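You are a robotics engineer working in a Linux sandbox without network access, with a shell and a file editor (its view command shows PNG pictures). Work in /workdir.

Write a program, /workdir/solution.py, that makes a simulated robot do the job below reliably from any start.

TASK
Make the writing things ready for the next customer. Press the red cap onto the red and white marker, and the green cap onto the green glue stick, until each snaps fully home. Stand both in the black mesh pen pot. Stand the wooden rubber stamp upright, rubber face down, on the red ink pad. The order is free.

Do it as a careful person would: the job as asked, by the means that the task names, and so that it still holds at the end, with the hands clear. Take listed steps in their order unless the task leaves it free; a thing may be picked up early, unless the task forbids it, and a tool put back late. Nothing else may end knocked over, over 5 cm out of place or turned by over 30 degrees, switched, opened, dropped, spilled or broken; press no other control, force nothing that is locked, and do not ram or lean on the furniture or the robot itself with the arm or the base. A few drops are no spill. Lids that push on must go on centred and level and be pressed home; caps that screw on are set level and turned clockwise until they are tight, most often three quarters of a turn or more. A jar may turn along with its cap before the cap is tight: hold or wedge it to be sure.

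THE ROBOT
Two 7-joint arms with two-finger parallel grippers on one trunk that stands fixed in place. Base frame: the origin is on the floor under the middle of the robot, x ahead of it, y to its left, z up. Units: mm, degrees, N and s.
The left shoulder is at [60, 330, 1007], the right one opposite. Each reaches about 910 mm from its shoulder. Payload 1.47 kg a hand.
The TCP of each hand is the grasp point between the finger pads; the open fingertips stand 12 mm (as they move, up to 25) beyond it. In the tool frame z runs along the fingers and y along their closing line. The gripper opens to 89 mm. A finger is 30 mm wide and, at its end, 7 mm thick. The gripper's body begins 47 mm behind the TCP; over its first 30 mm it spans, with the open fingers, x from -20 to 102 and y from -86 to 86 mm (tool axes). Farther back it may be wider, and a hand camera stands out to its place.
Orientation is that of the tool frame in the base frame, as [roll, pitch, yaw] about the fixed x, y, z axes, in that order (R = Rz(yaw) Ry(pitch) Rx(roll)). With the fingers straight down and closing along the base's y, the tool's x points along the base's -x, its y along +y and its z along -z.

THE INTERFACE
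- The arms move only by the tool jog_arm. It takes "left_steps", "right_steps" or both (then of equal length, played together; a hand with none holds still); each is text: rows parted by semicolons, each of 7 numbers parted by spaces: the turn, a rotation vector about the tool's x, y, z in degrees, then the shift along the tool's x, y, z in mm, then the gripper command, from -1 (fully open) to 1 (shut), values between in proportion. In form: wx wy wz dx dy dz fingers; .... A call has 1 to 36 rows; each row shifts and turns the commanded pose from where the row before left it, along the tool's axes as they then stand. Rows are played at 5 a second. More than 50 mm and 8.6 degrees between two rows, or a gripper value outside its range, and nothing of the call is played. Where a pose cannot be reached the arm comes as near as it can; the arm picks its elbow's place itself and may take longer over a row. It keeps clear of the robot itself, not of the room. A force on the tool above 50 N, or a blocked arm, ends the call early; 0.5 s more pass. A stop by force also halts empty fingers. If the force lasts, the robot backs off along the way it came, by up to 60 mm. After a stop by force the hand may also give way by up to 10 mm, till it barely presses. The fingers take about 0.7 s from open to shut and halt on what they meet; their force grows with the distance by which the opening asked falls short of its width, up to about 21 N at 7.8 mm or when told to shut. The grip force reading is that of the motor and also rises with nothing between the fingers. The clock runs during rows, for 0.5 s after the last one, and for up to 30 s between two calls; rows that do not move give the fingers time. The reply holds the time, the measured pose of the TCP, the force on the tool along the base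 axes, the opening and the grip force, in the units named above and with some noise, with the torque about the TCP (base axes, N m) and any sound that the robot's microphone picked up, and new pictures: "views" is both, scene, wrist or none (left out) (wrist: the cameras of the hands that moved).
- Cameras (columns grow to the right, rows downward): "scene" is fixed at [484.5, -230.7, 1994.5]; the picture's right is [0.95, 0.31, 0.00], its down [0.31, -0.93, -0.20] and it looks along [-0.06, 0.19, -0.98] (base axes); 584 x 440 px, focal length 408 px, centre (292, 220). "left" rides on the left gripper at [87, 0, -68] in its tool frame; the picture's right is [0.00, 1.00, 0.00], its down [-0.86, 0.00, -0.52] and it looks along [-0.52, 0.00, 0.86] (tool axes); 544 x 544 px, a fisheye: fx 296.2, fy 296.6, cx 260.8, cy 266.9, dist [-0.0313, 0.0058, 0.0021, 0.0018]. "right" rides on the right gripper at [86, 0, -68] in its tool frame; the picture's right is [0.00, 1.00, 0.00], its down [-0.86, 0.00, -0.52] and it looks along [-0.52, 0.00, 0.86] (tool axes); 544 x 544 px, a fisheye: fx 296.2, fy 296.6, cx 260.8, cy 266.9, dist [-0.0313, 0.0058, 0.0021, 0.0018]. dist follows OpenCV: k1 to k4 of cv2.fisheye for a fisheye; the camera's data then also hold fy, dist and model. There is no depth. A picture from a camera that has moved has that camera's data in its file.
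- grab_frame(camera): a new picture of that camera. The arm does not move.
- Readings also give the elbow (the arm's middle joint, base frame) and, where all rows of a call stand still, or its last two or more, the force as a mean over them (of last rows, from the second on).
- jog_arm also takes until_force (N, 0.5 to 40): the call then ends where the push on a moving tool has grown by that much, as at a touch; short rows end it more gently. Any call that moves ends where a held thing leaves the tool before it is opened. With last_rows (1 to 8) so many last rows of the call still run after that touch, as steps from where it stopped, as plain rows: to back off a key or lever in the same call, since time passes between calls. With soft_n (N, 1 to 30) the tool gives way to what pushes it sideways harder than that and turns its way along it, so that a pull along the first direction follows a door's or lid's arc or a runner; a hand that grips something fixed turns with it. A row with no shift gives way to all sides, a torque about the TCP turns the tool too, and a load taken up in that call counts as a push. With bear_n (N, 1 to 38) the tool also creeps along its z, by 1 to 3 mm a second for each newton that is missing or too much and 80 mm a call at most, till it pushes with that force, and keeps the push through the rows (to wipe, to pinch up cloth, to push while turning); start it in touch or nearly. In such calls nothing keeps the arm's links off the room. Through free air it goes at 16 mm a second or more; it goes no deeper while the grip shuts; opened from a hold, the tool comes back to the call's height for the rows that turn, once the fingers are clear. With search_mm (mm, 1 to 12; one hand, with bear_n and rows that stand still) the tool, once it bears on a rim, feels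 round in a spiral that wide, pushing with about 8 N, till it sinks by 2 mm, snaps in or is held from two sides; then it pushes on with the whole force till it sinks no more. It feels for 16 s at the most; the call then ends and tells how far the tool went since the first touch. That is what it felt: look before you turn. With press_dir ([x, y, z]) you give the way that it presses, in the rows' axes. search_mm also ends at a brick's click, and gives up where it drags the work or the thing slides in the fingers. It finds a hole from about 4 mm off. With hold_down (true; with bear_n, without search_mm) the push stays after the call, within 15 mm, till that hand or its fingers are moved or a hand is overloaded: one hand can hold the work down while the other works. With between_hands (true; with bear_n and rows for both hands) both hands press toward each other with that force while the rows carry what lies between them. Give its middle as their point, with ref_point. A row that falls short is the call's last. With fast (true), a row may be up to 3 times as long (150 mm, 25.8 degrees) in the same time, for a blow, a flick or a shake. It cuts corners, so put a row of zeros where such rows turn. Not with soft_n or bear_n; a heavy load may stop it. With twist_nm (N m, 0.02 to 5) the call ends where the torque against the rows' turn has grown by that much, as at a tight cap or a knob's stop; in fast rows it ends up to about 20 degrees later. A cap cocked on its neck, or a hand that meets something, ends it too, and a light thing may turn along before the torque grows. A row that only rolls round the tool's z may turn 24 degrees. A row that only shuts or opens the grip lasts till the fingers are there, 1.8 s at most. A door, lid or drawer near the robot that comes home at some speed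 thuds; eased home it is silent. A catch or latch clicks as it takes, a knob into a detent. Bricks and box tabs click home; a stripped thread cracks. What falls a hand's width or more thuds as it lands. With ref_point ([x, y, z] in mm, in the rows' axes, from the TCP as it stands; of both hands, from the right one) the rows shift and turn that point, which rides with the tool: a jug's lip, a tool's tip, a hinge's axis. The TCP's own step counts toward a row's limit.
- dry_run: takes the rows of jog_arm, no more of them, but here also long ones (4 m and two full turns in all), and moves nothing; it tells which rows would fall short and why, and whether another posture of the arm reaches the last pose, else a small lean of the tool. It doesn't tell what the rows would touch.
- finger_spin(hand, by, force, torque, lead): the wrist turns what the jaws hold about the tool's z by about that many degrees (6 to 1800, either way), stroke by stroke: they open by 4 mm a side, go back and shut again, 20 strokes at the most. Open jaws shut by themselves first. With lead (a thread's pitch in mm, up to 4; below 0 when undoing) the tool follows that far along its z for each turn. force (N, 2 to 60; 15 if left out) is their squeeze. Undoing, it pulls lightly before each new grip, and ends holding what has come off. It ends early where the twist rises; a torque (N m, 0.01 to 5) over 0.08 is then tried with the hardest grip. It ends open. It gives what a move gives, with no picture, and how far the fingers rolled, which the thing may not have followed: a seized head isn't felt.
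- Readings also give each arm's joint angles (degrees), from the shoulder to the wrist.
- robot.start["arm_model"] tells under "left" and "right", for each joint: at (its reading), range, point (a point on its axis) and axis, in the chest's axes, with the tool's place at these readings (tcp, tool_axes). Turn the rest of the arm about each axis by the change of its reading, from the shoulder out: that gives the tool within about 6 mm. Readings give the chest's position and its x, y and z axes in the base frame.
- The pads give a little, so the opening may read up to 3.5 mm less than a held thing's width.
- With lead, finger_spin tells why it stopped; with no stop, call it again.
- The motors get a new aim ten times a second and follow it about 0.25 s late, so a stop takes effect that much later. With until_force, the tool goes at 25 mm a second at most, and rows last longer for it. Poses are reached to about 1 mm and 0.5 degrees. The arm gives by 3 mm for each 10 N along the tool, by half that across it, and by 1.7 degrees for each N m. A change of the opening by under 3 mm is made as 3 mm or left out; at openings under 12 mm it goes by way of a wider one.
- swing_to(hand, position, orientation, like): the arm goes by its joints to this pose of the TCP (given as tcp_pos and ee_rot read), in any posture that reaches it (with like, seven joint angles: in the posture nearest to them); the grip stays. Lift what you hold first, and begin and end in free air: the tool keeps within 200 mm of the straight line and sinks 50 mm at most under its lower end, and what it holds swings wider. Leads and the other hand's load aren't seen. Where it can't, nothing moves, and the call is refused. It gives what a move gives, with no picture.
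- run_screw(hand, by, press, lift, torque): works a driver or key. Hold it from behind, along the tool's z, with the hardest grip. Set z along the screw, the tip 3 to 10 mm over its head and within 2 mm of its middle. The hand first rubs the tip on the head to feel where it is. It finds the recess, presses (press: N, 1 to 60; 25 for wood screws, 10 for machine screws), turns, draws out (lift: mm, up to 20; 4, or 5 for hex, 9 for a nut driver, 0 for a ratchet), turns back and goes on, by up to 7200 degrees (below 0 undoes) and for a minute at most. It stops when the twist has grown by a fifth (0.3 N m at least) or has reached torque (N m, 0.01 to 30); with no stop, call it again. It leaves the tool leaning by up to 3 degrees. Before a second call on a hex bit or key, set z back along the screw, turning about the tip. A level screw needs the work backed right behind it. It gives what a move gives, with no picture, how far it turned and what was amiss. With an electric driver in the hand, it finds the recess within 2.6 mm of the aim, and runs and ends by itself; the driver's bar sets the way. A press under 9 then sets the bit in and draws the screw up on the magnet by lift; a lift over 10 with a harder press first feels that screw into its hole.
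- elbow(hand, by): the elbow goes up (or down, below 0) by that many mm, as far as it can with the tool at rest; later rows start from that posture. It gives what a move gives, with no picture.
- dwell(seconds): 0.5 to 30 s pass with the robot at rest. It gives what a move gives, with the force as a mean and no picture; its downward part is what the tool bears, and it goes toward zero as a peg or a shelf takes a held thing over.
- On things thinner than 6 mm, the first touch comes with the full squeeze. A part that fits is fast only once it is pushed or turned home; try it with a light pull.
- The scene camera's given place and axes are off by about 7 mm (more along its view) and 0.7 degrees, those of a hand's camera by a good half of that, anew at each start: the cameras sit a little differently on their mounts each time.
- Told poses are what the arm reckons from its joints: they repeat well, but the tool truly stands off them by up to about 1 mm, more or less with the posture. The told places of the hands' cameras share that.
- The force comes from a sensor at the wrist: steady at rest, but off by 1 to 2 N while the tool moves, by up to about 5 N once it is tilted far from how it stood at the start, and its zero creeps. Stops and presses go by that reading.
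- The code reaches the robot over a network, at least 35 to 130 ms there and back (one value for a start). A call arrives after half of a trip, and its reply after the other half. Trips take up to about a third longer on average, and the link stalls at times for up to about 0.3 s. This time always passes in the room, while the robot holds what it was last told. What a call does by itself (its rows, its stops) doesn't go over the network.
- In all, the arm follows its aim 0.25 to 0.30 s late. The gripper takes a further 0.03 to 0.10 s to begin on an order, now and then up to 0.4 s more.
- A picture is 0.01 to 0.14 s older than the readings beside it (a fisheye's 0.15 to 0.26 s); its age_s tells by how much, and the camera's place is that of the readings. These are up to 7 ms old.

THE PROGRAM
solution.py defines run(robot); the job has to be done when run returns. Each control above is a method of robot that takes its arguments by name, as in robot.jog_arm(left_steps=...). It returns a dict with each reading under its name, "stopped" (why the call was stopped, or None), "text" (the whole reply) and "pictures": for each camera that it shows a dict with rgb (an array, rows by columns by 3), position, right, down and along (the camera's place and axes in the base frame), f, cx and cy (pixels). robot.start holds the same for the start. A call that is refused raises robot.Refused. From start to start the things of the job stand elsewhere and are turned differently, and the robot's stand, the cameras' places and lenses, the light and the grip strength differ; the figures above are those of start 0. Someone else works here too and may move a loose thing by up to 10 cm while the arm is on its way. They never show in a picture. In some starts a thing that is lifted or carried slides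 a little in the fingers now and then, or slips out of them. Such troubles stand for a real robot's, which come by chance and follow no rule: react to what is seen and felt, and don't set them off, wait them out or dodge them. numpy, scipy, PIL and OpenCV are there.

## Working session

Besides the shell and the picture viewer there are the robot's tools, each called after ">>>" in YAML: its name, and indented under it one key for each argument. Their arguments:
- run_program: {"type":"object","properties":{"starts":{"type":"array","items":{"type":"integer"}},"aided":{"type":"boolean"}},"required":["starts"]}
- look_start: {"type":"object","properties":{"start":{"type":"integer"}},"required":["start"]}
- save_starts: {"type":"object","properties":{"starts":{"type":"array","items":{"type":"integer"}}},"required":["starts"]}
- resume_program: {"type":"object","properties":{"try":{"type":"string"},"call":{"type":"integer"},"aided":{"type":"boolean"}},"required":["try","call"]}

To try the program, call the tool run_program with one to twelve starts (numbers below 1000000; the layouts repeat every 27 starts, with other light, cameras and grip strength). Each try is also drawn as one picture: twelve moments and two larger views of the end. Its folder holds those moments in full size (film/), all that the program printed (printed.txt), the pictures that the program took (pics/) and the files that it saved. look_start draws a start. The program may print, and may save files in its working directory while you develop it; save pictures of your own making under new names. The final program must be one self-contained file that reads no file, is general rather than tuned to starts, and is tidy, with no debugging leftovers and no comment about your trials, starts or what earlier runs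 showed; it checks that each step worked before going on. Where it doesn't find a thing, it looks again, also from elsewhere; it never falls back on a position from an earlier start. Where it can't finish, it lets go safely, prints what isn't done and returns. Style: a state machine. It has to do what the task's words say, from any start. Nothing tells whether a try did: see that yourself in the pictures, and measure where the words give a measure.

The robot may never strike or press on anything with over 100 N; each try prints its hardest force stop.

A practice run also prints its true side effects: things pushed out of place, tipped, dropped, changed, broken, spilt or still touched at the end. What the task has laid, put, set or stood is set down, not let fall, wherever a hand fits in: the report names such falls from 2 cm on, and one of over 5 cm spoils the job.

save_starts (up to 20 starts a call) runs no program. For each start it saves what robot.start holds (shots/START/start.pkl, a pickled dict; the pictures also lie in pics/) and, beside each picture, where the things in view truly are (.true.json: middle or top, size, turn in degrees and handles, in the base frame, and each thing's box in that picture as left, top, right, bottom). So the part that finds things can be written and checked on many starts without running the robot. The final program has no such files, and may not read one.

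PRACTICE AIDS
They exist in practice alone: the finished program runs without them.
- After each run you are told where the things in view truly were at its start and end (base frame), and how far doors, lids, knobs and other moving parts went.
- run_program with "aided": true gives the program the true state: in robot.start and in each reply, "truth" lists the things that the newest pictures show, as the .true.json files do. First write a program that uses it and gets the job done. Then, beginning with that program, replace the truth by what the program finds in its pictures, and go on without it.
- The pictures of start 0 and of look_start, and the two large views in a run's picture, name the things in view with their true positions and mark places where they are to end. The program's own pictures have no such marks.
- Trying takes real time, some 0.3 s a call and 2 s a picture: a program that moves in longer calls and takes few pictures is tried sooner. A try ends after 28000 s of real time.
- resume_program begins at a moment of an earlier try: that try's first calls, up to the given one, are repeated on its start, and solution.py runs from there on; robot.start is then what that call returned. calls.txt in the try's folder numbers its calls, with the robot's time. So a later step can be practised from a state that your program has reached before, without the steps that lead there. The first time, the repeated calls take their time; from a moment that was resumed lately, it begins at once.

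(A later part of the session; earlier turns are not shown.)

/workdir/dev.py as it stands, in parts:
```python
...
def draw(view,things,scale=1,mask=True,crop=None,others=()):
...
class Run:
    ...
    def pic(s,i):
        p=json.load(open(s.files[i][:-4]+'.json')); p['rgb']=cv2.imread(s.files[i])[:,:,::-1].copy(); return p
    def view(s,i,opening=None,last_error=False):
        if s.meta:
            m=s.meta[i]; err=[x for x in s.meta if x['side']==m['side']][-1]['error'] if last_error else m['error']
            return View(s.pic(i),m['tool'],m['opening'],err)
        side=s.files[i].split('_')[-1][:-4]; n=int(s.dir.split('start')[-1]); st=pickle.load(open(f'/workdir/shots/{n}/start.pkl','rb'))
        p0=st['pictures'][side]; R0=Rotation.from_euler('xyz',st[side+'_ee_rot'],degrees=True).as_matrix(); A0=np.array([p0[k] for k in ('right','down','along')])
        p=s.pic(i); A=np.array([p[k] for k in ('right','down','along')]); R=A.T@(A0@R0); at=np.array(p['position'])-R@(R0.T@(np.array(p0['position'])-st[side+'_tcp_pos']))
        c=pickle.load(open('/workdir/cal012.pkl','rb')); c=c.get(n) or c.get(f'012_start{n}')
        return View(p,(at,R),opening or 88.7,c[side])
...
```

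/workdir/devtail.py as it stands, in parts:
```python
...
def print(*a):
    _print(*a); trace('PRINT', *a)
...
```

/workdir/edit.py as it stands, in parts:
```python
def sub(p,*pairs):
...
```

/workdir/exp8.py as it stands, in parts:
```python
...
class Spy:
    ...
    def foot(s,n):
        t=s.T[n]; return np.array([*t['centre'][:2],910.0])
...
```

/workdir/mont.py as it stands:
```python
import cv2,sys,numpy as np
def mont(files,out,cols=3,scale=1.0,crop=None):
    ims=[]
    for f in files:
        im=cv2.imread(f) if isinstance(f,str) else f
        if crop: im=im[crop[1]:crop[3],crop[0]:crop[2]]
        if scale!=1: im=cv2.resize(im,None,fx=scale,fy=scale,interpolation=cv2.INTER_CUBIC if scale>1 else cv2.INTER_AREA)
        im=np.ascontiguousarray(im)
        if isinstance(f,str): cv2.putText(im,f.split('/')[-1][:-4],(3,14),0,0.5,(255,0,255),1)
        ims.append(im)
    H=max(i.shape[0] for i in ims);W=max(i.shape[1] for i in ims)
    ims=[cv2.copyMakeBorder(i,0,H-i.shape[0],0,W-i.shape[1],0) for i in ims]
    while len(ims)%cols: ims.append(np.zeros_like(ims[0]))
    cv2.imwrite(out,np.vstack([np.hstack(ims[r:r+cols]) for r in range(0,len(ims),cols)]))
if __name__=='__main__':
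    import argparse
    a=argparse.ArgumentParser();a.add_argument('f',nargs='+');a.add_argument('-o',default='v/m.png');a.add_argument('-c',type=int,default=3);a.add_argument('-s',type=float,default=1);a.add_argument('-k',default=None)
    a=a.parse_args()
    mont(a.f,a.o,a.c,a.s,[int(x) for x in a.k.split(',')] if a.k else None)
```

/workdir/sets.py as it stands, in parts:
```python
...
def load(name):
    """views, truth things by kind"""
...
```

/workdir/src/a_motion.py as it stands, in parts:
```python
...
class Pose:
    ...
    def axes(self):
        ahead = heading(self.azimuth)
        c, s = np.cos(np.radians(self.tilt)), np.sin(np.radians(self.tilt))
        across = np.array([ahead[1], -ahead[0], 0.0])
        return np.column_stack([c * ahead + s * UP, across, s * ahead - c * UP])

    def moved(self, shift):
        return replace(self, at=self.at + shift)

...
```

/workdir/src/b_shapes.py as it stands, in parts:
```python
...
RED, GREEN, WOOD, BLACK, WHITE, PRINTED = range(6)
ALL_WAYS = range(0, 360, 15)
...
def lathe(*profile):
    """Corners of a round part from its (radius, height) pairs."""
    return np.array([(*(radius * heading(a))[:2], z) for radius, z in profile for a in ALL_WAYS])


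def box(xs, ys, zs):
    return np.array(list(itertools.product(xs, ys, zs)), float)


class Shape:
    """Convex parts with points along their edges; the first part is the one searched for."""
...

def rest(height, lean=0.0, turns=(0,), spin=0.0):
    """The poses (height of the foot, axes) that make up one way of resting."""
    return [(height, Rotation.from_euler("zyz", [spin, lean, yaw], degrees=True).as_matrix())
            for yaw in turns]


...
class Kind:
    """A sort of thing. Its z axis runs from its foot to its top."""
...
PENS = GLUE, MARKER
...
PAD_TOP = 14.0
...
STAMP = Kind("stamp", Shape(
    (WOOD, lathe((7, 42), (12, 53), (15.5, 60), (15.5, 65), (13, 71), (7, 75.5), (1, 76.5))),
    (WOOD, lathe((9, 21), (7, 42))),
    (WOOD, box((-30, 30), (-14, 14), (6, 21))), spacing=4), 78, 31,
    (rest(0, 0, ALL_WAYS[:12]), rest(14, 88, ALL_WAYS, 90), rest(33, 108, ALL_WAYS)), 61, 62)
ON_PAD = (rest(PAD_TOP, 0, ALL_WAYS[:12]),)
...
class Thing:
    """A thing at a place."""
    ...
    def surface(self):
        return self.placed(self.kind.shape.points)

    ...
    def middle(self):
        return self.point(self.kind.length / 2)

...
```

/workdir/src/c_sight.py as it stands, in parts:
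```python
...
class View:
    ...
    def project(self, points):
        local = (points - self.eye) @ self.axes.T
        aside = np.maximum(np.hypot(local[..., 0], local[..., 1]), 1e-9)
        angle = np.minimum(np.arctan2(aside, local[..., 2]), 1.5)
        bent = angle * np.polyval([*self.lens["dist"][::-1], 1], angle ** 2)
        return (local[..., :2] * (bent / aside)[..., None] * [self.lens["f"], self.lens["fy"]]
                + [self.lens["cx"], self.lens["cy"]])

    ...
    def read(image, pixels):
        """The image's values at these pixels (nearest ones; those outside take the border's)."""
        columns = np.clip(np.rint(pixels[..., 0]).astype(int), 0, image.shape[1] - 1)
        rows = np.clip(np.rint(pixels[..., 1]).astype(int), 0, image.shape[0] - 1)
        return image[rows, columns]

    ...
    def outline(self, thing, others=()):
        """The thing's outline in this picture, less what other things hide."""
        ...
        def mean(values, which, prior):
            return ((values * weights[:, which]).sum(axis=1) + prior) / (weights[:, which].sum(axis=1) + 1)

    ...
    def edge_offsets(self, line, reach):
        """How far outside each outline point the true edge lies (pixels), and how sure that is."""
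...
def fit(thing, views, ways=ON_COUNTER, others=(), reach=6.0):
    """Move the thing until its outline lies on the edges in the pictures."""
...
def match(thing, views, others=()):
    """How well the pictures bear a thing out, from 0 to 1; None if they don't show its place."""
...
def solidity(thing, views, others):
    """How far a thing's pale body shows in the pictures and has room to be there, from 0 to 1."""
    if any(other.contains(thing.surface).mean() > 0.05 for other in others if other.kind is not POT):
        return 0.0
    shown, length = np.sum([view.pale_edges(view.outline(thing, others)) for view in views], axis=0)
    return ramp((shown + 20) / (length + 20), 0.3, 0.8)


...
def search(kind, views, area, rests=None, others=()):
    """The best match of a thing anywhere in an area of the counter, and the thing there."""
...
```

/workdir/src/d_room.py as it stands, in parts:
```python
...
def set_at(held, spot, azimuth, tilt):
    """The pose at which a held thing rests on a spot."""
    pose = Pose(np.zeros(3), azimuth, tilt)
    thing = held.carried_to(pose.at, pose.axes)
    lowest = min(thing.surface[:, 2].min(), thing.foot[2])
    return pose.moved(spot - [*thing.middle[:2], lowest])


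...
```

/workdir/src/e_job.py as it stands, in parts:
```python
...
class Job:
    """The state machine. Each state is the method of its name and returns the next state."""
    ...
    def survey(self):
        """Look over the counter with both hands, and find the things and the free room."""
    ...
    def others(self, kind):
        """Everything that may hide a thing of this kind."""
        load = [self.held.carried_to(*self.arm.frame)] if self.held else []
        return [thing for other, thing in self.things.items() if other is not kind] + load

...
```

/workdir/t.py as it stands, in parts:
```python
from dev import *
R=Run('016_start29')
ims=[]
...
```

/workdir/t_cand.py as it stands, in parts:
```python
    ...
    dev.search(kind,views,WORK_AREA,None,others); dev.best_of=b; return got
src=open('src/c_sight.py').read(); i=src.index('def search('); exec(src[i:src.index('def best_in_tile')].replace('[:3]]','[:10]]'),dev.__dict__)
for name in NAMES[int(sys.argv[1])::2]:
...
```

View /workdir/v/m.png

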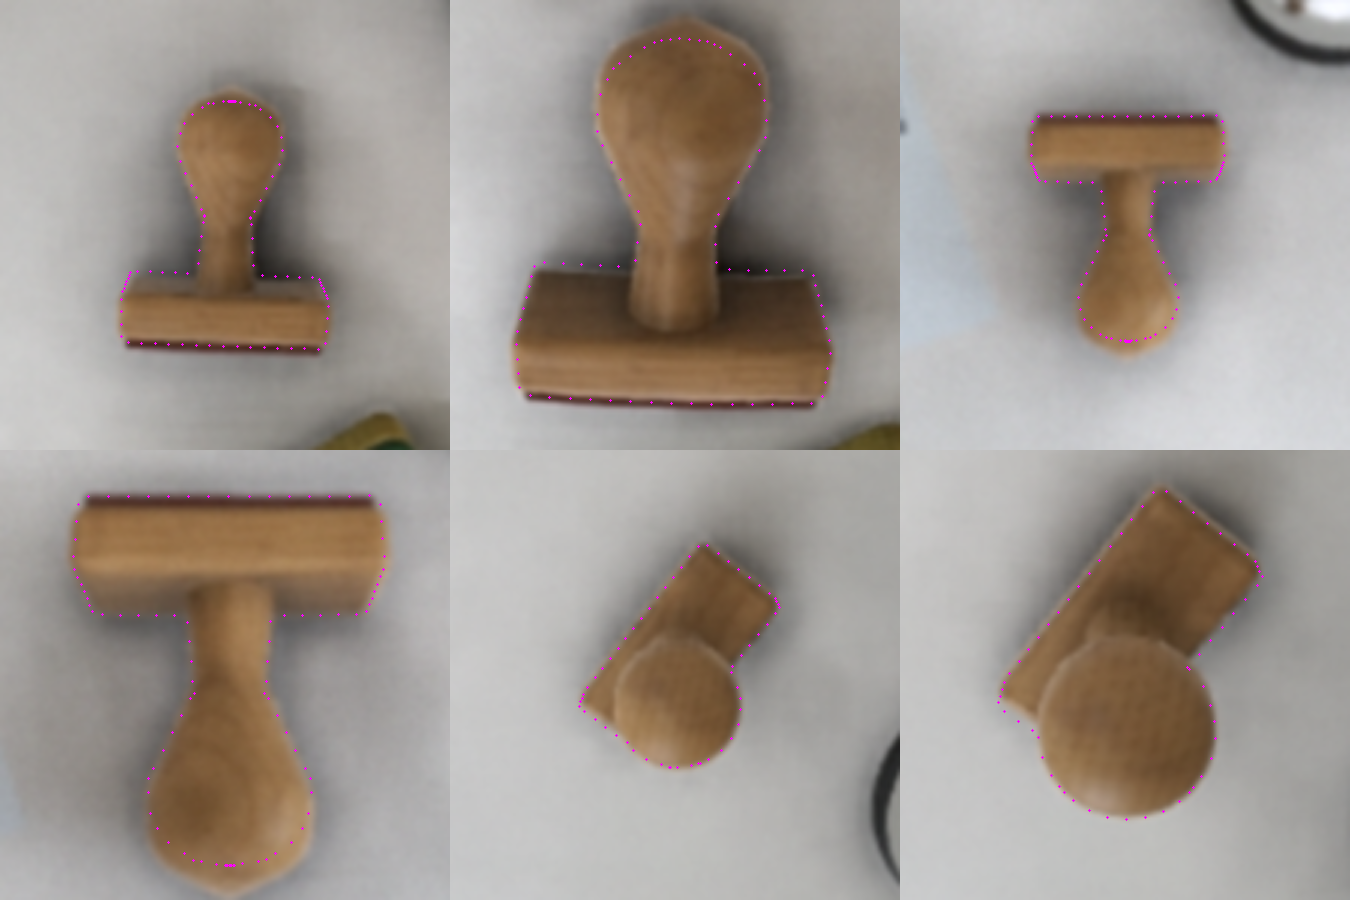

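```bash
cd /workdir; cat > t_stamp.py <<'EOF'
from dev import *
from scipy.optimize import least_squares
R=Run('016_start29')
groups=[((121,122),122),((134,135),135),((139,140),140),((8,9),9),((50,51,60,61),51)]
data=[([R.view(i) for i in g],R.things(j)[STAMP]) for g,j in groups]
def kind(p):
    z0,z1,hx,hy,r1,r2,zn,r3,z3,r4,z4,r5,z5,r6,z6=p
    sh=Shape((WOOD,lathe((r2,zn),(r3,z3),(r4,z4),(r5,z5),(r6,z6),(1,78))),(WOOD,lathe((r1,z1),(r2,zn))),(WOOD,box((-hx,hx),(-hy,hy),(z0,z1))),spacing=2)
    return Kind('s',sh,78,31)
p0=np.array([3,19,30,14,9,7,38,12,50,16,61,15,69,10,75.])
def pose(k,t):
    if t.lies:
        lean=90-np.degrees(np.arctan((16-14)/58))
    return Thing(k,t.foot,t.axes)
p=p0.copy(); things=[t for _,t in data]
for it in range(6):
    k=kind(p)
    things=[fit(Thing(k,t.foot,t.axes),vs,reach=8 if it==0 else 4) for (vs,_),t in zip(data,things)]
    # edge points
    pts=[]
    for (vs,_),t in zip(data,things):
        for v in vs:
            ln=v.outline(t); off,sure=v.edge_offsets(ln,5); ok=(sure>0.5)&(v.read(v.open,ln.pixels)>0)&(abs(off)<5)
            pts.append((v,t,(ln.pixels+off[:,None]*ln.normals)[ok],ln.scale.mean()))
    def res(q):
        kk=kind(q); out=[]
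        for v,t,P,s in pts:
            ln=v.outline(Thing(kk,t.foot,t.axes)); d,j=cKDTree(ln.pixels).query(P)
            out.append(np.sum((P-ln.pixels[j])*ln.normals[j],axis=1))
        return np.concatenate(out+[(q-p0)*0.7])
    s=least_squares(res,p,loss='soft_l1',diff_step=0.02,max_nfev=4); p=s.x
    print(p.round(1),np.sqrt(np.mean(s.fun**2)).round(2),[round(match(Thing(kind(p),t.foot,t.axes),[vs[-1]]),2) for (vs,_),t in zip(data,things)],flush=True)
k=kind(p); ims=[]
for (vs,_),t in zip(data,things):
    t=fit(Thing(k,t.foot,t.axes),vs); ims.append(draw(vs[-1],[t],scale=3,crop=(vs[-1].project(t.middle),75)))
ims.append(ims[0]*0)
cv2.imwrite('v/m.png',np.vstack([np.hstack(ims[:3]),np.hstack(ims[3:])]))
EOF
time python3 t_stamp.py
```

```text
[ 3.7 17.1 30.2 13.9  9.2  7.3 38.  12.4 51.2 15.6 62.5 14.4 69.   9.2 76.4] 0.97 [np.float64(0.94), np.float64(0.92), np.float64(0.94), np.float64(0.99), np.float64(0.81)]
[ 3.8 17.1 30.2 13.9  9.2  7.3 38.1 12.  50.6 15.5 62.3 14.1 69.5  8.8 76.6] 1.0 [np.float64(0.95), np.float64(0.94), np.float64(0.92), np.float64(0.98), np.float64(0.82)]
[ 4.2 17.  30.3 14.   9.1  7.3 38.3 12.  50.4 15.5 62.4 14.1 69.5  8.7 76.6] 0.97 [np.float64(0.95), np.float64(0.94), np.float64(0.92), np.float64(0.98), np.float64(0.83)]
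[ 4.  16.9 30.3 14.   9.2  7.3 38.2 12.  50.4 15.6 62.6 14.1 69.5  8.7 76.4] 0.97 [np.float64(0.96), np.float64(0.95), np.float64(0.92), np.float64(0.98), np.float64(0.8)]
[ 3.9 16.7 30.3 14.   9.2  7.4 38.2 12.1 50.3 15.5 62.6 14.1 69.4  8.8 76.1] 0.95 [np.float64(0.95), np.float64(0.93), np.float64(0.92), np.float64(0.98), np.float64(0.78)]
[ 3.8 16.6 30.3 14.1  9.1  7.4 38.2 12.2 50.4 15.5 62.5 14.  69.3  9.6 75.5] 0.95 [np.float64(0.95), np.float64(0.94), np.float64(0.92), np.float64(0.98), np.float64(0.77)]
real	0m9.197s
user	0m11.058s
sys	0m0.060s
```

View /workdir/v/m.png

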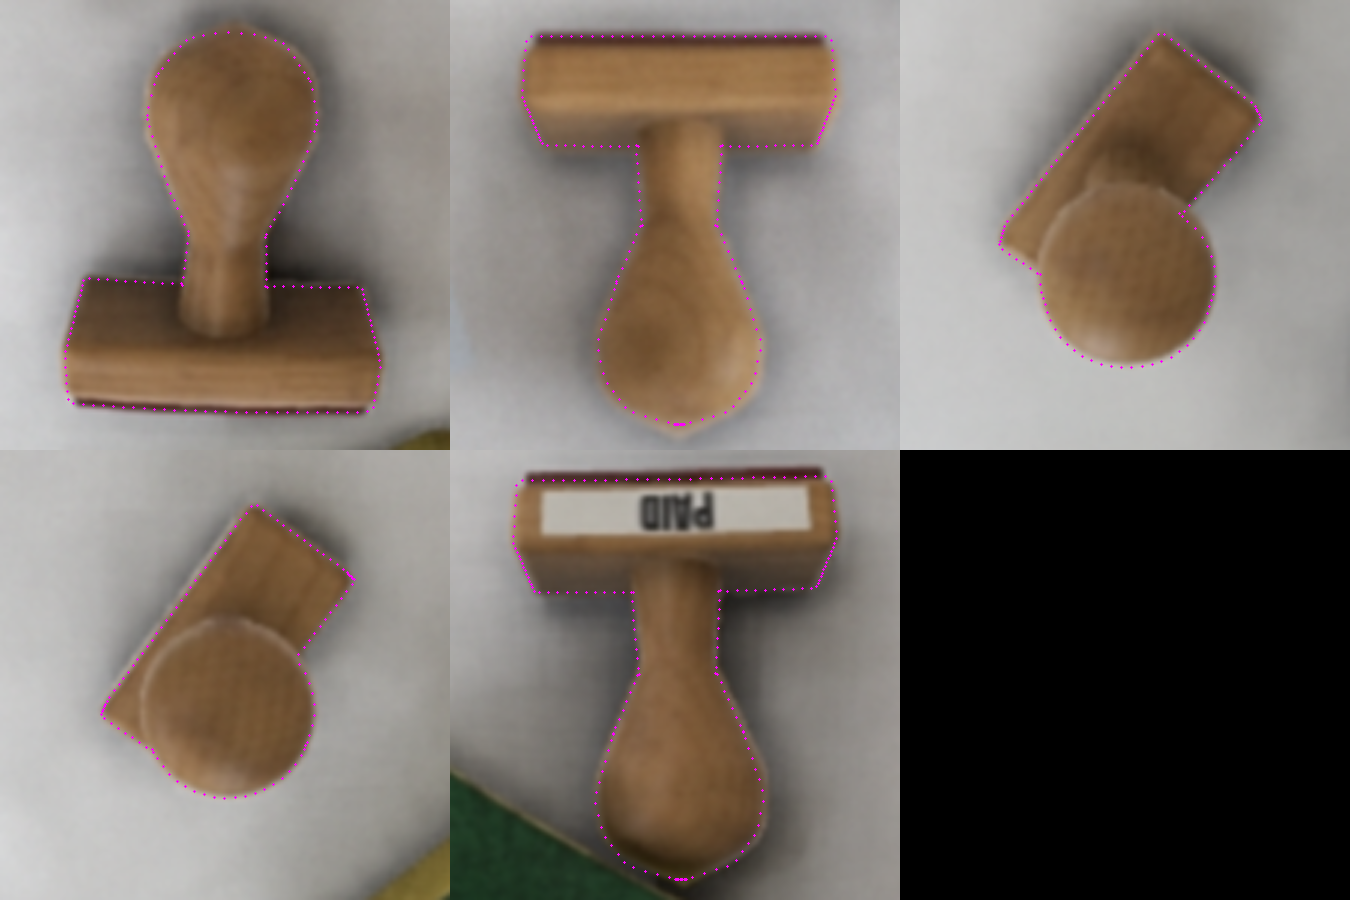

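```bash
cd /workdir; cat sets.py; cat t_find.py; cat > t_stamp.py <<'EOF'
from dev import *
from scipy.optimize import least_squares
R=Run('016_start29')
groups=[((121,122),122),((134,135),135),((139,140),140),((8,9),9),((50,51,60,61),51)]
data=[([R.view(i) for i in g],R.things(j)[STAMP]) for g,j in groups]
def kind(p):
    z0,z1,hx,hy,r1,r2,zn,r3,z3,r4,z4,r5,z5,r6,z6=p[:15]
    sh=Shape((WOOD,lathe((r2,zn),(r3,z3),(r4,z4),(r5,z5),(r6,z6),(1,78))),(WOOD,lathe((r1,z1),(r2,zn))),(WOOD,box((-hx,hx),(-hy,hy),(z0,z1))),spacing=2)
    return Kind('s',sh,78,31)
p0=np.array([2,15,30.3,14,9,7.3,36,12,48,15.6,60,14.1,67,8.8,73.5])
p=p0.copy(); things=[t.moved(4*t.axes[:,2]*t.lies) for _,t in data]
for it in range(5):
    k=kind(p)
    things=[fit(Thing(k,t.foot,t.axes),vs,reach=8 if it==0 else 4) for (vs,_),t in zip(data,things)]
    pts=[]
    for n,((vs,_),t) in enumerate(zip(data,things)):
        for v in vs:
            ln=v.outline(t); off,sure=v.edge_offsets(ln,5); ok=(sure>0.5)&(v.read(v.open,ln.pixels)>0)&(abs(off)<5)
            pts.append((v,n,(ln.pixels+off[:,None]*ln.normals)[ok]))
    def res(q):
        kk=kind(q); out=[]; d=q[15:].reshape(-1,2)-20
        for v,n,P in pts:
            t=things[n]
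            ln=v.outline(Thing(kk,t.foot+[*d[n],0],t.axes)); _,j=cKDTree(ln.pixels).query(P)
            out.append(np.sum((P-ln.pixels[j])*ln.normals[j],axis=1))
        return np.concatenate(out+[(q[:15]-p0)*0.7])
    s=least_squares(res,np.r_[p,np.full(10,20.)],loss='soft_l1',diff_step=0.02,max_nfev=4); p=s.x[:15]
    things=[t.moved([*d,0]) for t,d in zip(things,s.x[15:].reshape(-1,2)-20)]
    print(p.round(1),np.sqrt(np.mean(s.fun**2)).round(2),[float(round(match(Thing(kind(p),t.foot,t.axes),[vs[-1]]),2)) for (vs,_),t in zip(data,things)],flush=True)
k=kind(p); ims=[]
for (vs,_),t in zip(data,things):
    t=fit(Thing(k,t.foot,t.axes),vs); ims.append(draw(vs[-1],[t],scale=3,crop=(vs[-1].project(t.middle),75)))
ims.append(ims[0]*0)
cv2.imwrite('v/m.png',np.vstack([np.hstack(ims[:3]),np.hstack(ims[3:])]))
EOF
time python3 t_stamp.py
```

```text
from dev import *
cal=pickle.load(open('/workdir/cal012.pkl','rb'))
def lying(kind,mid,d): 
    R=Rotation.from_euler('zyz',[0,90,d],degrees=True).as_matrix(); return Thing(kind,np.array(mid)-R[:,2]*kind.length/2,R)
def standing(kind,x,y,z=910.): return Thing(kind,np.array([x,y,z]),np.eye(3))
NAMES=[f'a{n}' for n in (0,2,3,4,5,7,8,9,10,11,14,15)]+[f'b{n}' for n in range(16,28)]+['c22','c22b','c25','c25b']
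def load(name):
    """views, truth things by kind"""
    if name[0]=='a':
        n=int(name[1:]); L=logs.load(f'012_start{n}')
        return [mkview(l,cal[n][l['cam']]) for l in L[1:7]],{TN[k]:truething(x) for k,x in L[6]['truth'].items() if k in TN}
    if name[0]=='b':
        n=int(name[1:]); r=Run(f'015_start{n}'); V=[r.view(i,last_error=True) for i in range(6)]
        T={TN[x['name']]:truething(x) for x in json.load(open(f'/workdir/shots/{n}/pics/000_scene.true.json'))['things'] if x['name'] in TN}
        return V,{**r.things(6),**T}
    r=Run(f'015_start{name[1:3]}'); i={'c22':28,'c22b':36,'c25':35,'c25b':43}[name]; V=[r.view(k,last_error=True) for k in range(i,i+6)]
    T=r.things(i+6)
    if name[:3]=='c22': T[MARKER.stick]=fit(lying(MARKER.stick,[447.4,112.2,919],-112),V)
    else: T[MARKER.capped]=fit(standing(MARKER.capped,396.1,133.1),V)
    return V,T
from sets import *
import time,dev
class Fake:
    class Refused(Exception): pass
    def __init__(s,n): s.start=pickle.load(open(f'shots/{n}/start.pkl','rb'))
for name in NAMES[int(sys.argv[1])::2]:
    V,T=load(name)
    out=[]; dev.trace=lambda tag,sc,th: out.append(f"{str(th.kind)[:9]} {sc:.2f}/{np.linalg.norm(th.middle-T[th.kind].middle) if th.kind in T else -1:.0f}" if th else 'none')
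    j=Job(Fake(0)); t=time.time()
    if name[0]=='c': j.offered={GLUE}; j.snapped={GLUE}
    if name[:3]=='c25': j.offered={GLUE,MARKER}; j.snapped={GLUE,MARKER}
    j.find_things(V); print(name,' | '.join(out),'%.0fs'%(time.time()-t),flush=True)
[ 2.9 15.3 30.4 14.1  9.   7.4 36.3 11.9 48.7 15.6 61.3 14.2 68.  10.3 73.6] 0.98 [0.96, 0.95, 0.94, 0.98, 0.75]
[ 3.1 15.7 30.4 14.1  9.1  7.3 36.5 11.9 48.9 15.5 61.4 14.3 67.9 10.2 74.2] 1.0 [0.95, 0.95, 0.94, 0.98, 0.76]
[ 3.4 15.7 30.4 14.2  9.4  7.2 36.5 11.8 48.9 15.6 61.4 14.3 68.2  9.7 74.5] 0.96 [0.96, 0.95, 0.95, 0.98, 0.77]
[ 3.3 16.  30.3 14.1  9.3  7.3 36.8 11.7 48.7 15.6 61.5 14.2 68.6  9.4 75.2] 0.97 [0.96, 0.95, 0.95, 0.98, 0.79]
[ 3.8 16.3 30.3 14.   9.3  7.3 36.8 11.7 49.2 15.6 61.7 14.2 68.8  9.  75.9] 0.96 [0.95, 0.95, 0.95, 0.98, 0.8]
real	0m11.010s
user	0m12.362s
sys	0m0.076s
```

View /workdir/v/m.png

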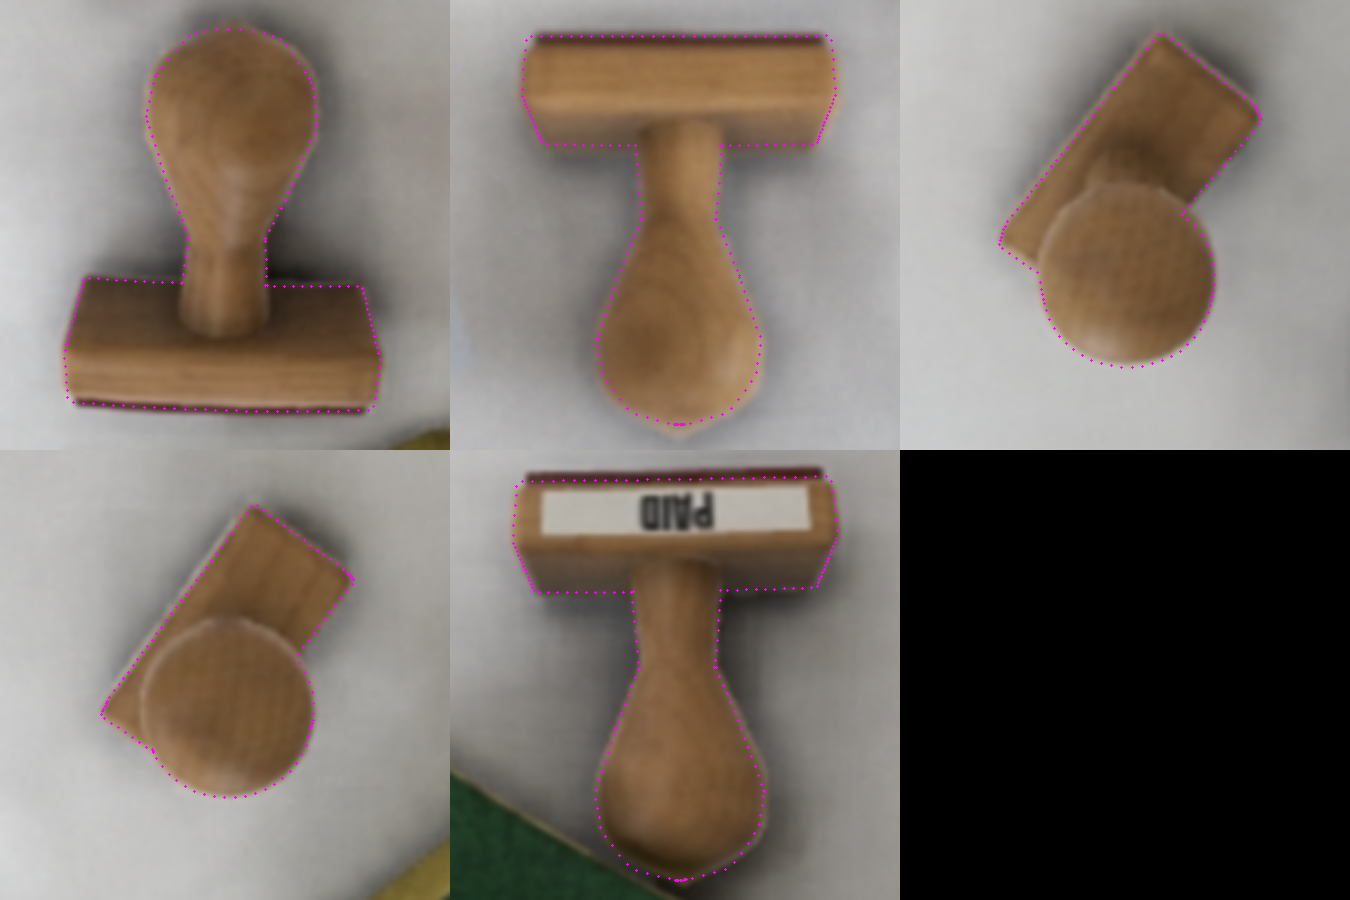

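```bash
cd /workdir; cat devtail.py; cat edit.py; python3 - <<'EOF'
from edit import sub
sub('src/b_shapes.py',("""    (WOOD, lathe((7, 42), (12, 53), (15.5, 60), (15.5, 65), (13, 71), (7, 75.5), (1, 76.5))),
    (WOOD, lathe((9, 21), (7, 42))),
    (WOOD, box((-30, 30), (-14, 14), (6, 21))), spacing=4), 78, 31,
    (rest(0, 0, ALL_WAYS[:12]), rest(14, 88, ALL_WAYS, 90), rest(33, 108, ALL_WAYS)), 61, 62)""",
"""    (WOOD, lathe((7.3, 36.5), (11.8, 49), (15.6, 61.3), (14.3, 68), (10, 74), (1, 78))),
    (WOOD, lathe((9.2, 15.5), (7.3, 36.5))),
    (WOOD, box((-30.3, 30.3), (-14, 14), (3, 15.5))), spacing=4), 78, 31,
    (rest(0, 0, ALL_WAYS[:12]), rest(14, 88, ALL_WAYS, 90), rest(33, 108, ALL_WAYS)), 61, 62)"""))
EOF
cat > replay.py <<'EOF'
from dev import *
import dev,re,time
class Fake:
    class Refused(Exception): pass
    def __init__(s,n):
        p=f'/workdir/shots/{n}/start.pkl'
        s.start=pickle.load(open(p if os.path.exists(p) else f'/workdir/shots/{n%27}/start.pkl','rb'))
def surveys(name):
    L=open(f'/workdir/runs/{name}/out.txt').read().split('\n'); out=[]
    for a,l in enumerate(L):
        if l.startswith('SURVEY') and L[a+1].startswith('   pic'):
            ids=[int(x.split()[1]) for x in L[a+1:a+9] if x.startswith('   pic')]
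            if len(ids)==8: out.append(ids[0])
    return out
def replay(name,i,before=None,R=None):
    R=R or Run(name); j=Job(Fake(int(name.split('start')[-1])))
    j.things=R.things(i) if before is None else before
    for p in PENS:
        if p.capped in j.things or (i>8 and not {p.cap,p.stick}&set(j.things)): j.offered.add(p); j.snapped.add(p)
    j.park=lambda a:None
    def tour(arm):
        ks=[k for k in range(i,i+8) if R.meta[k]['side']==arm.side]
        j.cameras[arm].error=R.meta[ks[-1]]['error']
        return [(R.pic(k),R.meta[k]['tool'],R.meta[k]['opening']) for k in ks]
    j.tour=tour
    j.survey(); return j
EOF
cat > t.py <<'EOF'
from replay import *
for name,ids in [('016_start29',surveys('016_start29'))]+[(f'016_start{n}',None) for n in (28,30,31,32)]:
    for i in (ids or surveys(name)):
        if name.endswith('29') and i in (62,72,82,92,102): continue
        out=[]; dev.trace=lambda tag,*a: out.append(f"{str(a[1].kind)[:9]} {a[0]:.2f} {a[1].middle.round()} {a[1].lean:.0f}") if tag=='found' and a[1] and a[1].kind is STAMP else None
        t=time.time(); replay(name,i); print(name,i,out,'%.0fs'%(time.time()-t),flush=True)
EOF
python3 t.py
```

```text
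_OUT = open('out.txt', 'w')
np.set_printoptions(precision=1, suppress=True, linewidth=200)
_JOB = [None]
def _fmt(x):
    if isinstance(x, Job):
        _JOB[0] = x
        return f"t={max(a.reply['time_s'] for a in x.arms):.0f} {x.arm.side} {_fmt(x.arm.pose)}"
    if isinstance(x, Thing): return f"<{x.kind} mid={x.middle} lean={x.lean:.0f} dir={bearing(x.axes[:,2] if x.lies else x.axes[:,0]):.0f}>"
    if isinstance(x, Pose): return f"({x.at} az={x.azimuth:.0f} tilt={x.tilt:.0f})"
    if isinstance(x, Plan): return f"cost={x.cost:.0f} {x.arm.side} {x.errand.load.kind}->{x.errand.onto and x.errand.onto.kind} upend={x.errand.upend} take={_fmt(x.take)} put={_fmt(x.put)}"
    if isinstance(x, float): return f"{x:.2f}"
    return str(x)
def trace(*a):
    _OUT.write(('' if a[0].isupper() else '   ') + ' '.join(map(_fmt, a)) + '\n'); _OUT.flush()
_print = print
def print(*a):
    _print(*a); trace('PRINT', *a)
import pickle as _pickle
_SHOTS = []
_view = Camera.view
_shoot = Camera.shoot
def _pk(t): return None if t is None else (t.kind.name, t.foot, t.axes)
def _shoot2(self):
    shot = _shoot(self); job = _JOB[0]
    _SHOTS.append(dict(side=self.arm.side, tool=shot[1], opening=shot[2], error=self.error.copy(),
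                       things=[_pk(t) for t in job.things.values()], held=_pk(job.held)))
    _pickle.dump(_SHOTS, open('shots.pkl', 'wb')); trace('pic', len(_SHOTS) - 1, self.arm.side)
    return shot
Camera.shoot = _shoot2
def sub(p,*pairs):
    s=open(p).read()
    for a,b in pairs:
        if isinstance(a,tuple):
            i=s.index(a[0]); a=s[i:s.index(a[1],i)]
        assert s.count(a)==1,(p,a,s.count(a))
        s=s.replace(a,b)
    open(p,'w').write(s)
016_start29 0 ['stamp 0.80 [ 787. -411.  949.] 0'] 35s
016_start29 11 ['stamp 0.55 [ 742. -450.  925.] 88'] 15s
016_start29 42 ['stamp 0.59 [ 743. -452.  925.] 88'] 12s
016_start29 52 ['stamp 0.58 [ 743. -452.  925.] 88'] 6s
016_start29 113 ['stamp 0.68 [ 786. -470.  925.] 88'] 12s
016_start29 126 ['stamp 0.72 [ 536. -173.  925.] 88'] 6s
016_start29 144 ['stamp 0.72 [713. -62. 963.] 0'] 8s
016_start28 0 ['stamp 0.62 [ 895. -261.  949.] 0'] 43s
016_start28 30 ['stamp 0.71 [766. -81. 963.] 0'] 8s
016_start28 47 ['stamp 0.67 [766. -81. 963.] 0'] 5s
016_start30 0 ['stamp 0.72 [551. -48. 949.] 0'] 47s
016_start30 36 ['stamp 0.85 [580.  41. 963.] 0'] 5s
016_start31 0 ['stamp 0.70 [ 915. -188.  949.] 0'] 48s
016_start31 36 ['stamp 0.86 [570. -19. 963.] 0'] 5s
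016_start32 0 ['stamp 0.68 [ 872. -194.  949.] 0'] 46s
016_start32 36 ['stamp 0.68 [ 566. -189.  963.] 0'] 5s
```

```bash
cd /workdir; cat > t.py <<'EOF'
from replay import *
rows=[]
for name,i in (('016_start29',11),('016_start28',0),('016_start32',36)):
    R=Run(name); j=replay(name,i,R=R); th=j.things[STAMP]; ims=[]
    for k in range(i,i+8):
        arm=[a for a in j.arms if a.side==R.meta[k]['side']][0]
        v=j.cameras[arm].view((R.pic(k),R.meta[k]['tool'],R.meta[k]['opening']))
        m=match(th,[v,v],j.others(STAMP))
        if m is None: continue
        ln=v.outline(th); print(name,k,round(m,2),round(ln.size))
        c=v.project(th.middle); a=draw(v,[th],scale=3,crop=(c,36)); w=copy.copy(v); w.rgb=np.dstack([v.tints[...,WOOD]]*3); b=draw(w,[th],scale=3,crop=(c,36))
        ims.append(np.vstack([a,b]))
    ims=(ims+[ims[0]*0]*6)[:6]; rows.append(np.hstack(ims))
cv2.imwrite('v/m.png',np.vstack(rows))
EOF
python3 t.py
```

```text
016_start29 12 0.31 141
016_start29 13 0.52 165
016_start29 15 0.72 195
016_start29 16 0.59 212
016_start29 17 0.59 165
016_start29 18 0.5 149
016_start28 1 0.6 166
016_start28 2 0.56 179
016_start28 5 0.67 186
016_start28 6 0.64 190
016_start28 7 0.41 161
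016_start32 36 0.67 167
016_start32 37 0.49 180
016_start32 38 0.63 190
016_start32 39 0.72 186
016_start32 40 0.93 159
016_start32 41 0.82 171
016_start32 42 0.66 191
```

View /workdir/v/m.png

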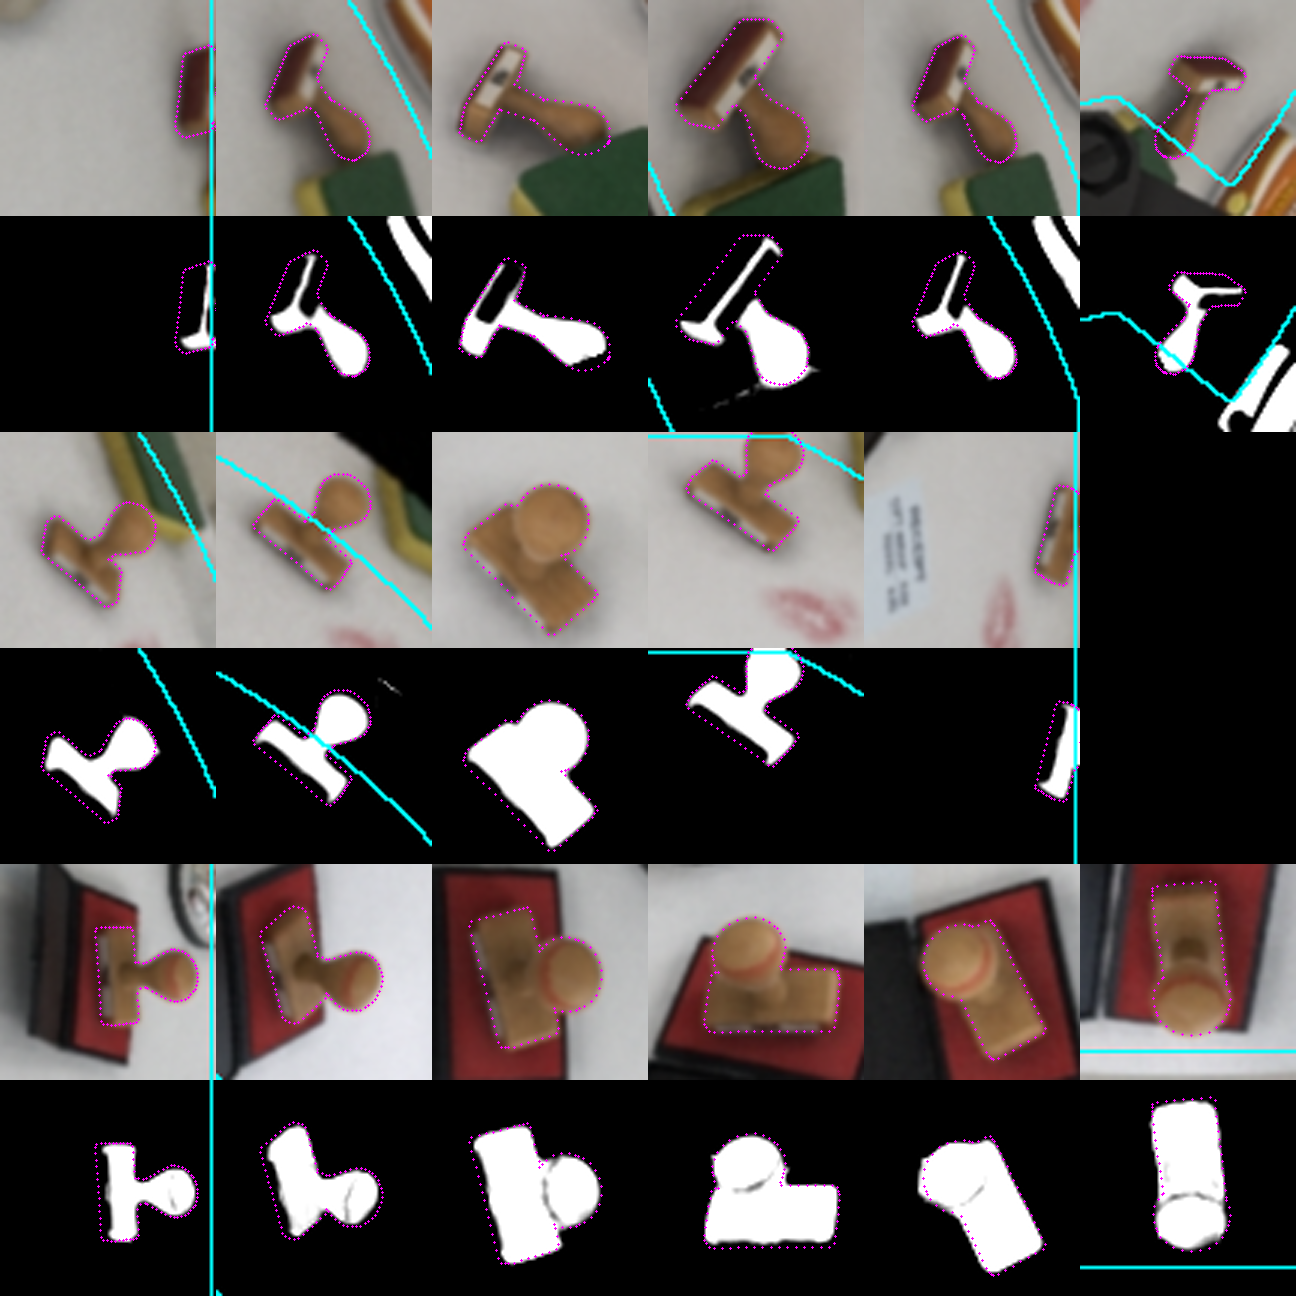

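```bash
cd /workdir; python3 - <<'EOF'
from edit import sub
sub('src/b_shapes.py',("""    (WOOD, box((-30.3, 30.3), (-14, 14), (3, 15.5))), spacing=4), 78, 31,
    (rest(0, 0, ALL_WAYS[:12]), rest(14, 88, ALL_WAYS, 90), rest(33, 108, ALL_WAYS)), 61, 62)
ON_PAD = (rest(PAD_TOP, 0, ALL_WAYS[:12]),)""",
"""    (WOOD, box((-30.3, 30.3), (-14, 14), (3, 15.5))),
    (RED, box((-29, 29), (-13, 13), (0, 3))),
    (PRINTED, box((-25, 25), (12, 14.6), (4, 14.5))), spacing=4), 78, 31,
    (rest(0, 0, ALL_WAYS), rest(14, 88, ALL_WAYS, (90, 270)), rest(33, 108, ALL_WAYS, (0, 180))), 61, 62)
ON_PAD = (rest(PAD_TOP, 0, ALL_WAYS),)"""),
("def rest(height, lean=0.0, turns=(0,), spin=0.0):","def rest(height, lean=0.0, turns=(0,), spins=(0,)):"),
("            for yaw in turns]","            for yaw in turns for spin in spins]"))
EOF
python3 t.py
```

```text
016_start29 12 0.5 162
016_start29 13 0.54 198
016_start29 15 0.71 155
016_start29 16 0.75 268
016_start29 17 0.71 197
016_start29 18 0.66 166
016_start28 1 0.78 163
016_start28 2 0.76 188
016_start28 5 0.8 194
016_start28 6 0.88 199
016_start28 7 0.68 166
016_start32 36 0.79 173
016_start32 37 0.68 174
016_start32 38 0.76 198
016_start32 39 0.84 192
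016_start32 40 0.91 162
016_start32 41 0.83 171
016_start32 42 0.76 199
```

View /workdir/v/m.png

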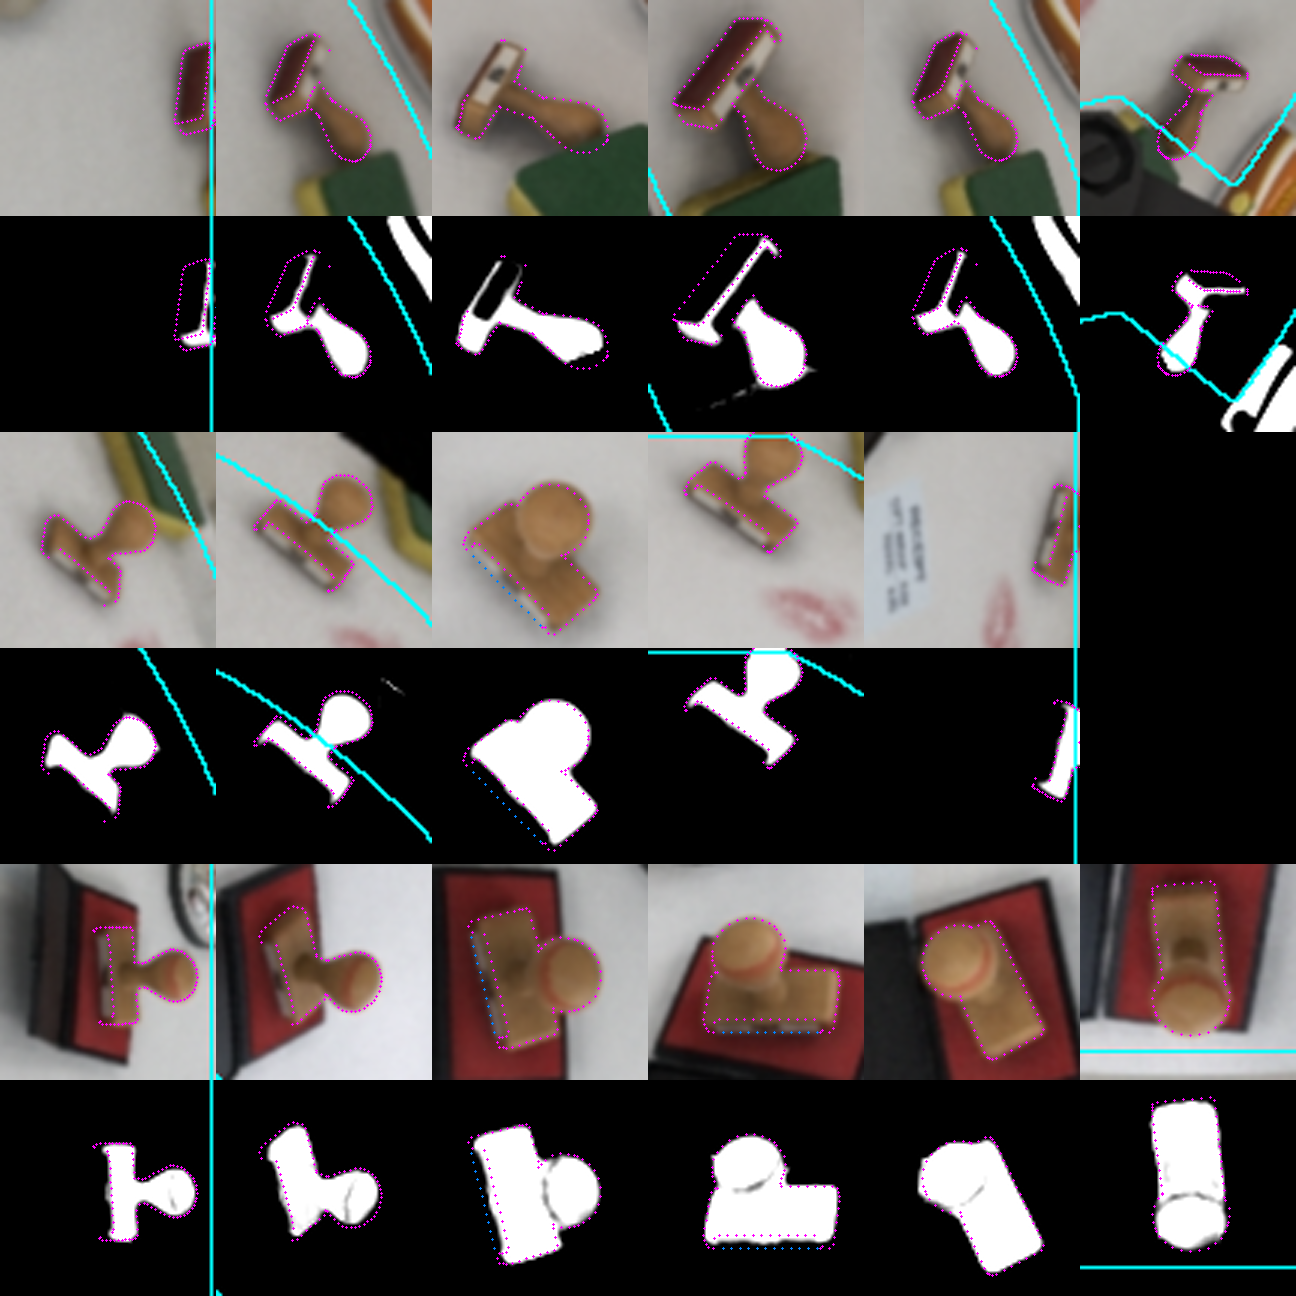

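```bash
cd /workdir; python3 - <<'EOF'
from edit import sub
sub('src/c_sight.py',("""        return 0.0
    shown, length""","""        return 0.0
    if WHITE not in thing.kind.shape.colours:
        return 1.0
    shown, length"""))
sub('src/d_room.py',("""    lowest = min(thing.surface[:, 2].min(), thing.foot[2])
    return pose.moved(spot - [*thing.middle[:2], lowest])""","""    return pose.moved(spot - [*thing.middle[:2], thing.surface[:, 2].min()])"""))
EOF
cat > t_slips.py <<'EOF'
import glob,re,sys
for f in sorted(glob.glob(f'runs/{sys.argv[1] if len(sys.argv)>1 else "0"}*/out.txt')):
    L=open(f).read().split('\n')
    for i,l in enumerate(L):
        if l.startswith('PRINT Starting') and ('left the' in l or 'shifted' in l):
            plan=[x for x in L[:i] if x.startswith('   plan')][-1]; st=[x for x in L[:i] if re.match('[A-Z_]+ t=',x)][-1]
            kind=re.search(r'(?:left|right) (.*?)->',plan).group(1)
            fd=next((x for x in L[i:] if x.startswith('   found') and '<'+kind in x),'')
            print(f.split('/')[1],re.sub(r'cost=\d+ ','',plan[8:]),'\n     ',st,'|',l[38:90],'\n     ',L[i+1],fd)
EOF
python3 t_slips.py
```

```text
014_start0 right green cap->glue stick upend=False take=([ 428.5 -249.7  944. ] az=12 tilt=0) put=([ 390.9  -67.4 1021.5] az=38 tilt=0) 
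      CARRY t=135 pic= right ([ 429.7 -249.3  994. ] az=12 tilt=0) |  the right arm stopped: stopped in row 10 (right han 
      RECOVER t=137 pic= right ([ 392.9  -68.7 1054. ] az=38 tilt=-0)    found 0.76 <green cap mid=[ 404.7 -145.3  925.5] lean=0 dir=-5>
015_start27 right green cap->glue stick upend=False take=([ 429.6 -251.   944. ] az=12 tilt=0) put=([ 392.2  -69.1 1021.5] az=-52 tilt=0) 
      TAKE t=114 right ([ 568.4 -281.1 1046.4] az=-25 tilt=24) |  the right arm stopped: stopped in row 7 (right hand 
      RECOVER t=134 right ([ 429.  -250.5  994.6] az=12 tilt=-0)    found 0.78 <green cap mid=[ 422.7 -237.8  925.5] lean=0 dir=-4>
015_start27 left red cap->marker upend=False take=([419.1 199.5 952. ] az=-20 tilt=0) put=([ 441.3   87.6 1053.5] az=-122 tilt=0) 
      CARRY t=342 left ([ 418.6  200.2 1002. ] az=-20 tilt=0) |  the left arm stopped: stopped in row 12 (left hand) 
      RECOVER t=345 left ([ 428.6  152.9 1100.5] az=-64 tilt=0)    found 0.93 <red cap mid=[388.2 180.4 919. ] lean=90 dir=156>
016_start28 left red cap->marker upend=False take=([469.1 200.1 952. ] az=-18 tilt=0) put=([ 488.9   88.4 1053.5] az=-119 tilt=0) 1 
      CARRY t=277 left ([ 468.9  200.  1002. ] az=-18 tilt=0) |  the left arm stopped: stopped in row 16 (left hand) 
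      RECOVER t=280 left ([ 483.2  115.9 1102.5] az=-94 tilt=0)    found 0.78 <red cap mid=[480.8 129.3 932.5] lean=0 dir=8>
016_start29 right stamp->ink pad upend=False take=([ 785.8 -407.7  982. ] az=-6 tilt=24) put=([705.  -64.4 996. ] az=22 tilt=24) 1 
      CARRY t=107 right ([ 787.5 -408.7 1032. ] az=-6 tilt=24) |  the right arm stopped: stopped in row 4 (right hand 
      RECOVER t=108 right ([ 776.5 -357.8 1049.8] az=-2 tilt=24)    found 0.56 <stamp mid=[1010.5   63.9  949. ] lean=0 dir=44>
016_start29 right stamp->None upend=True take=([ 731.3 -471.   939.6] az=53 tilt=45) put=([ 452.3 -171.   978.6] az=22 tilt=-43) 1 
      CARRY t=952 right ([ 732.2 -472.7  989.6] az=55 tilt=45) |  the right arm stopped: stopped in row 6 (right hand 
      RECOVER t=954 right ([ 685.  -421.7 1050.5] az=49 tilt=30)    found 0.65 <stamp mid=[ 786.8 -467.7  925.4] lean=88 dir=-9>
```

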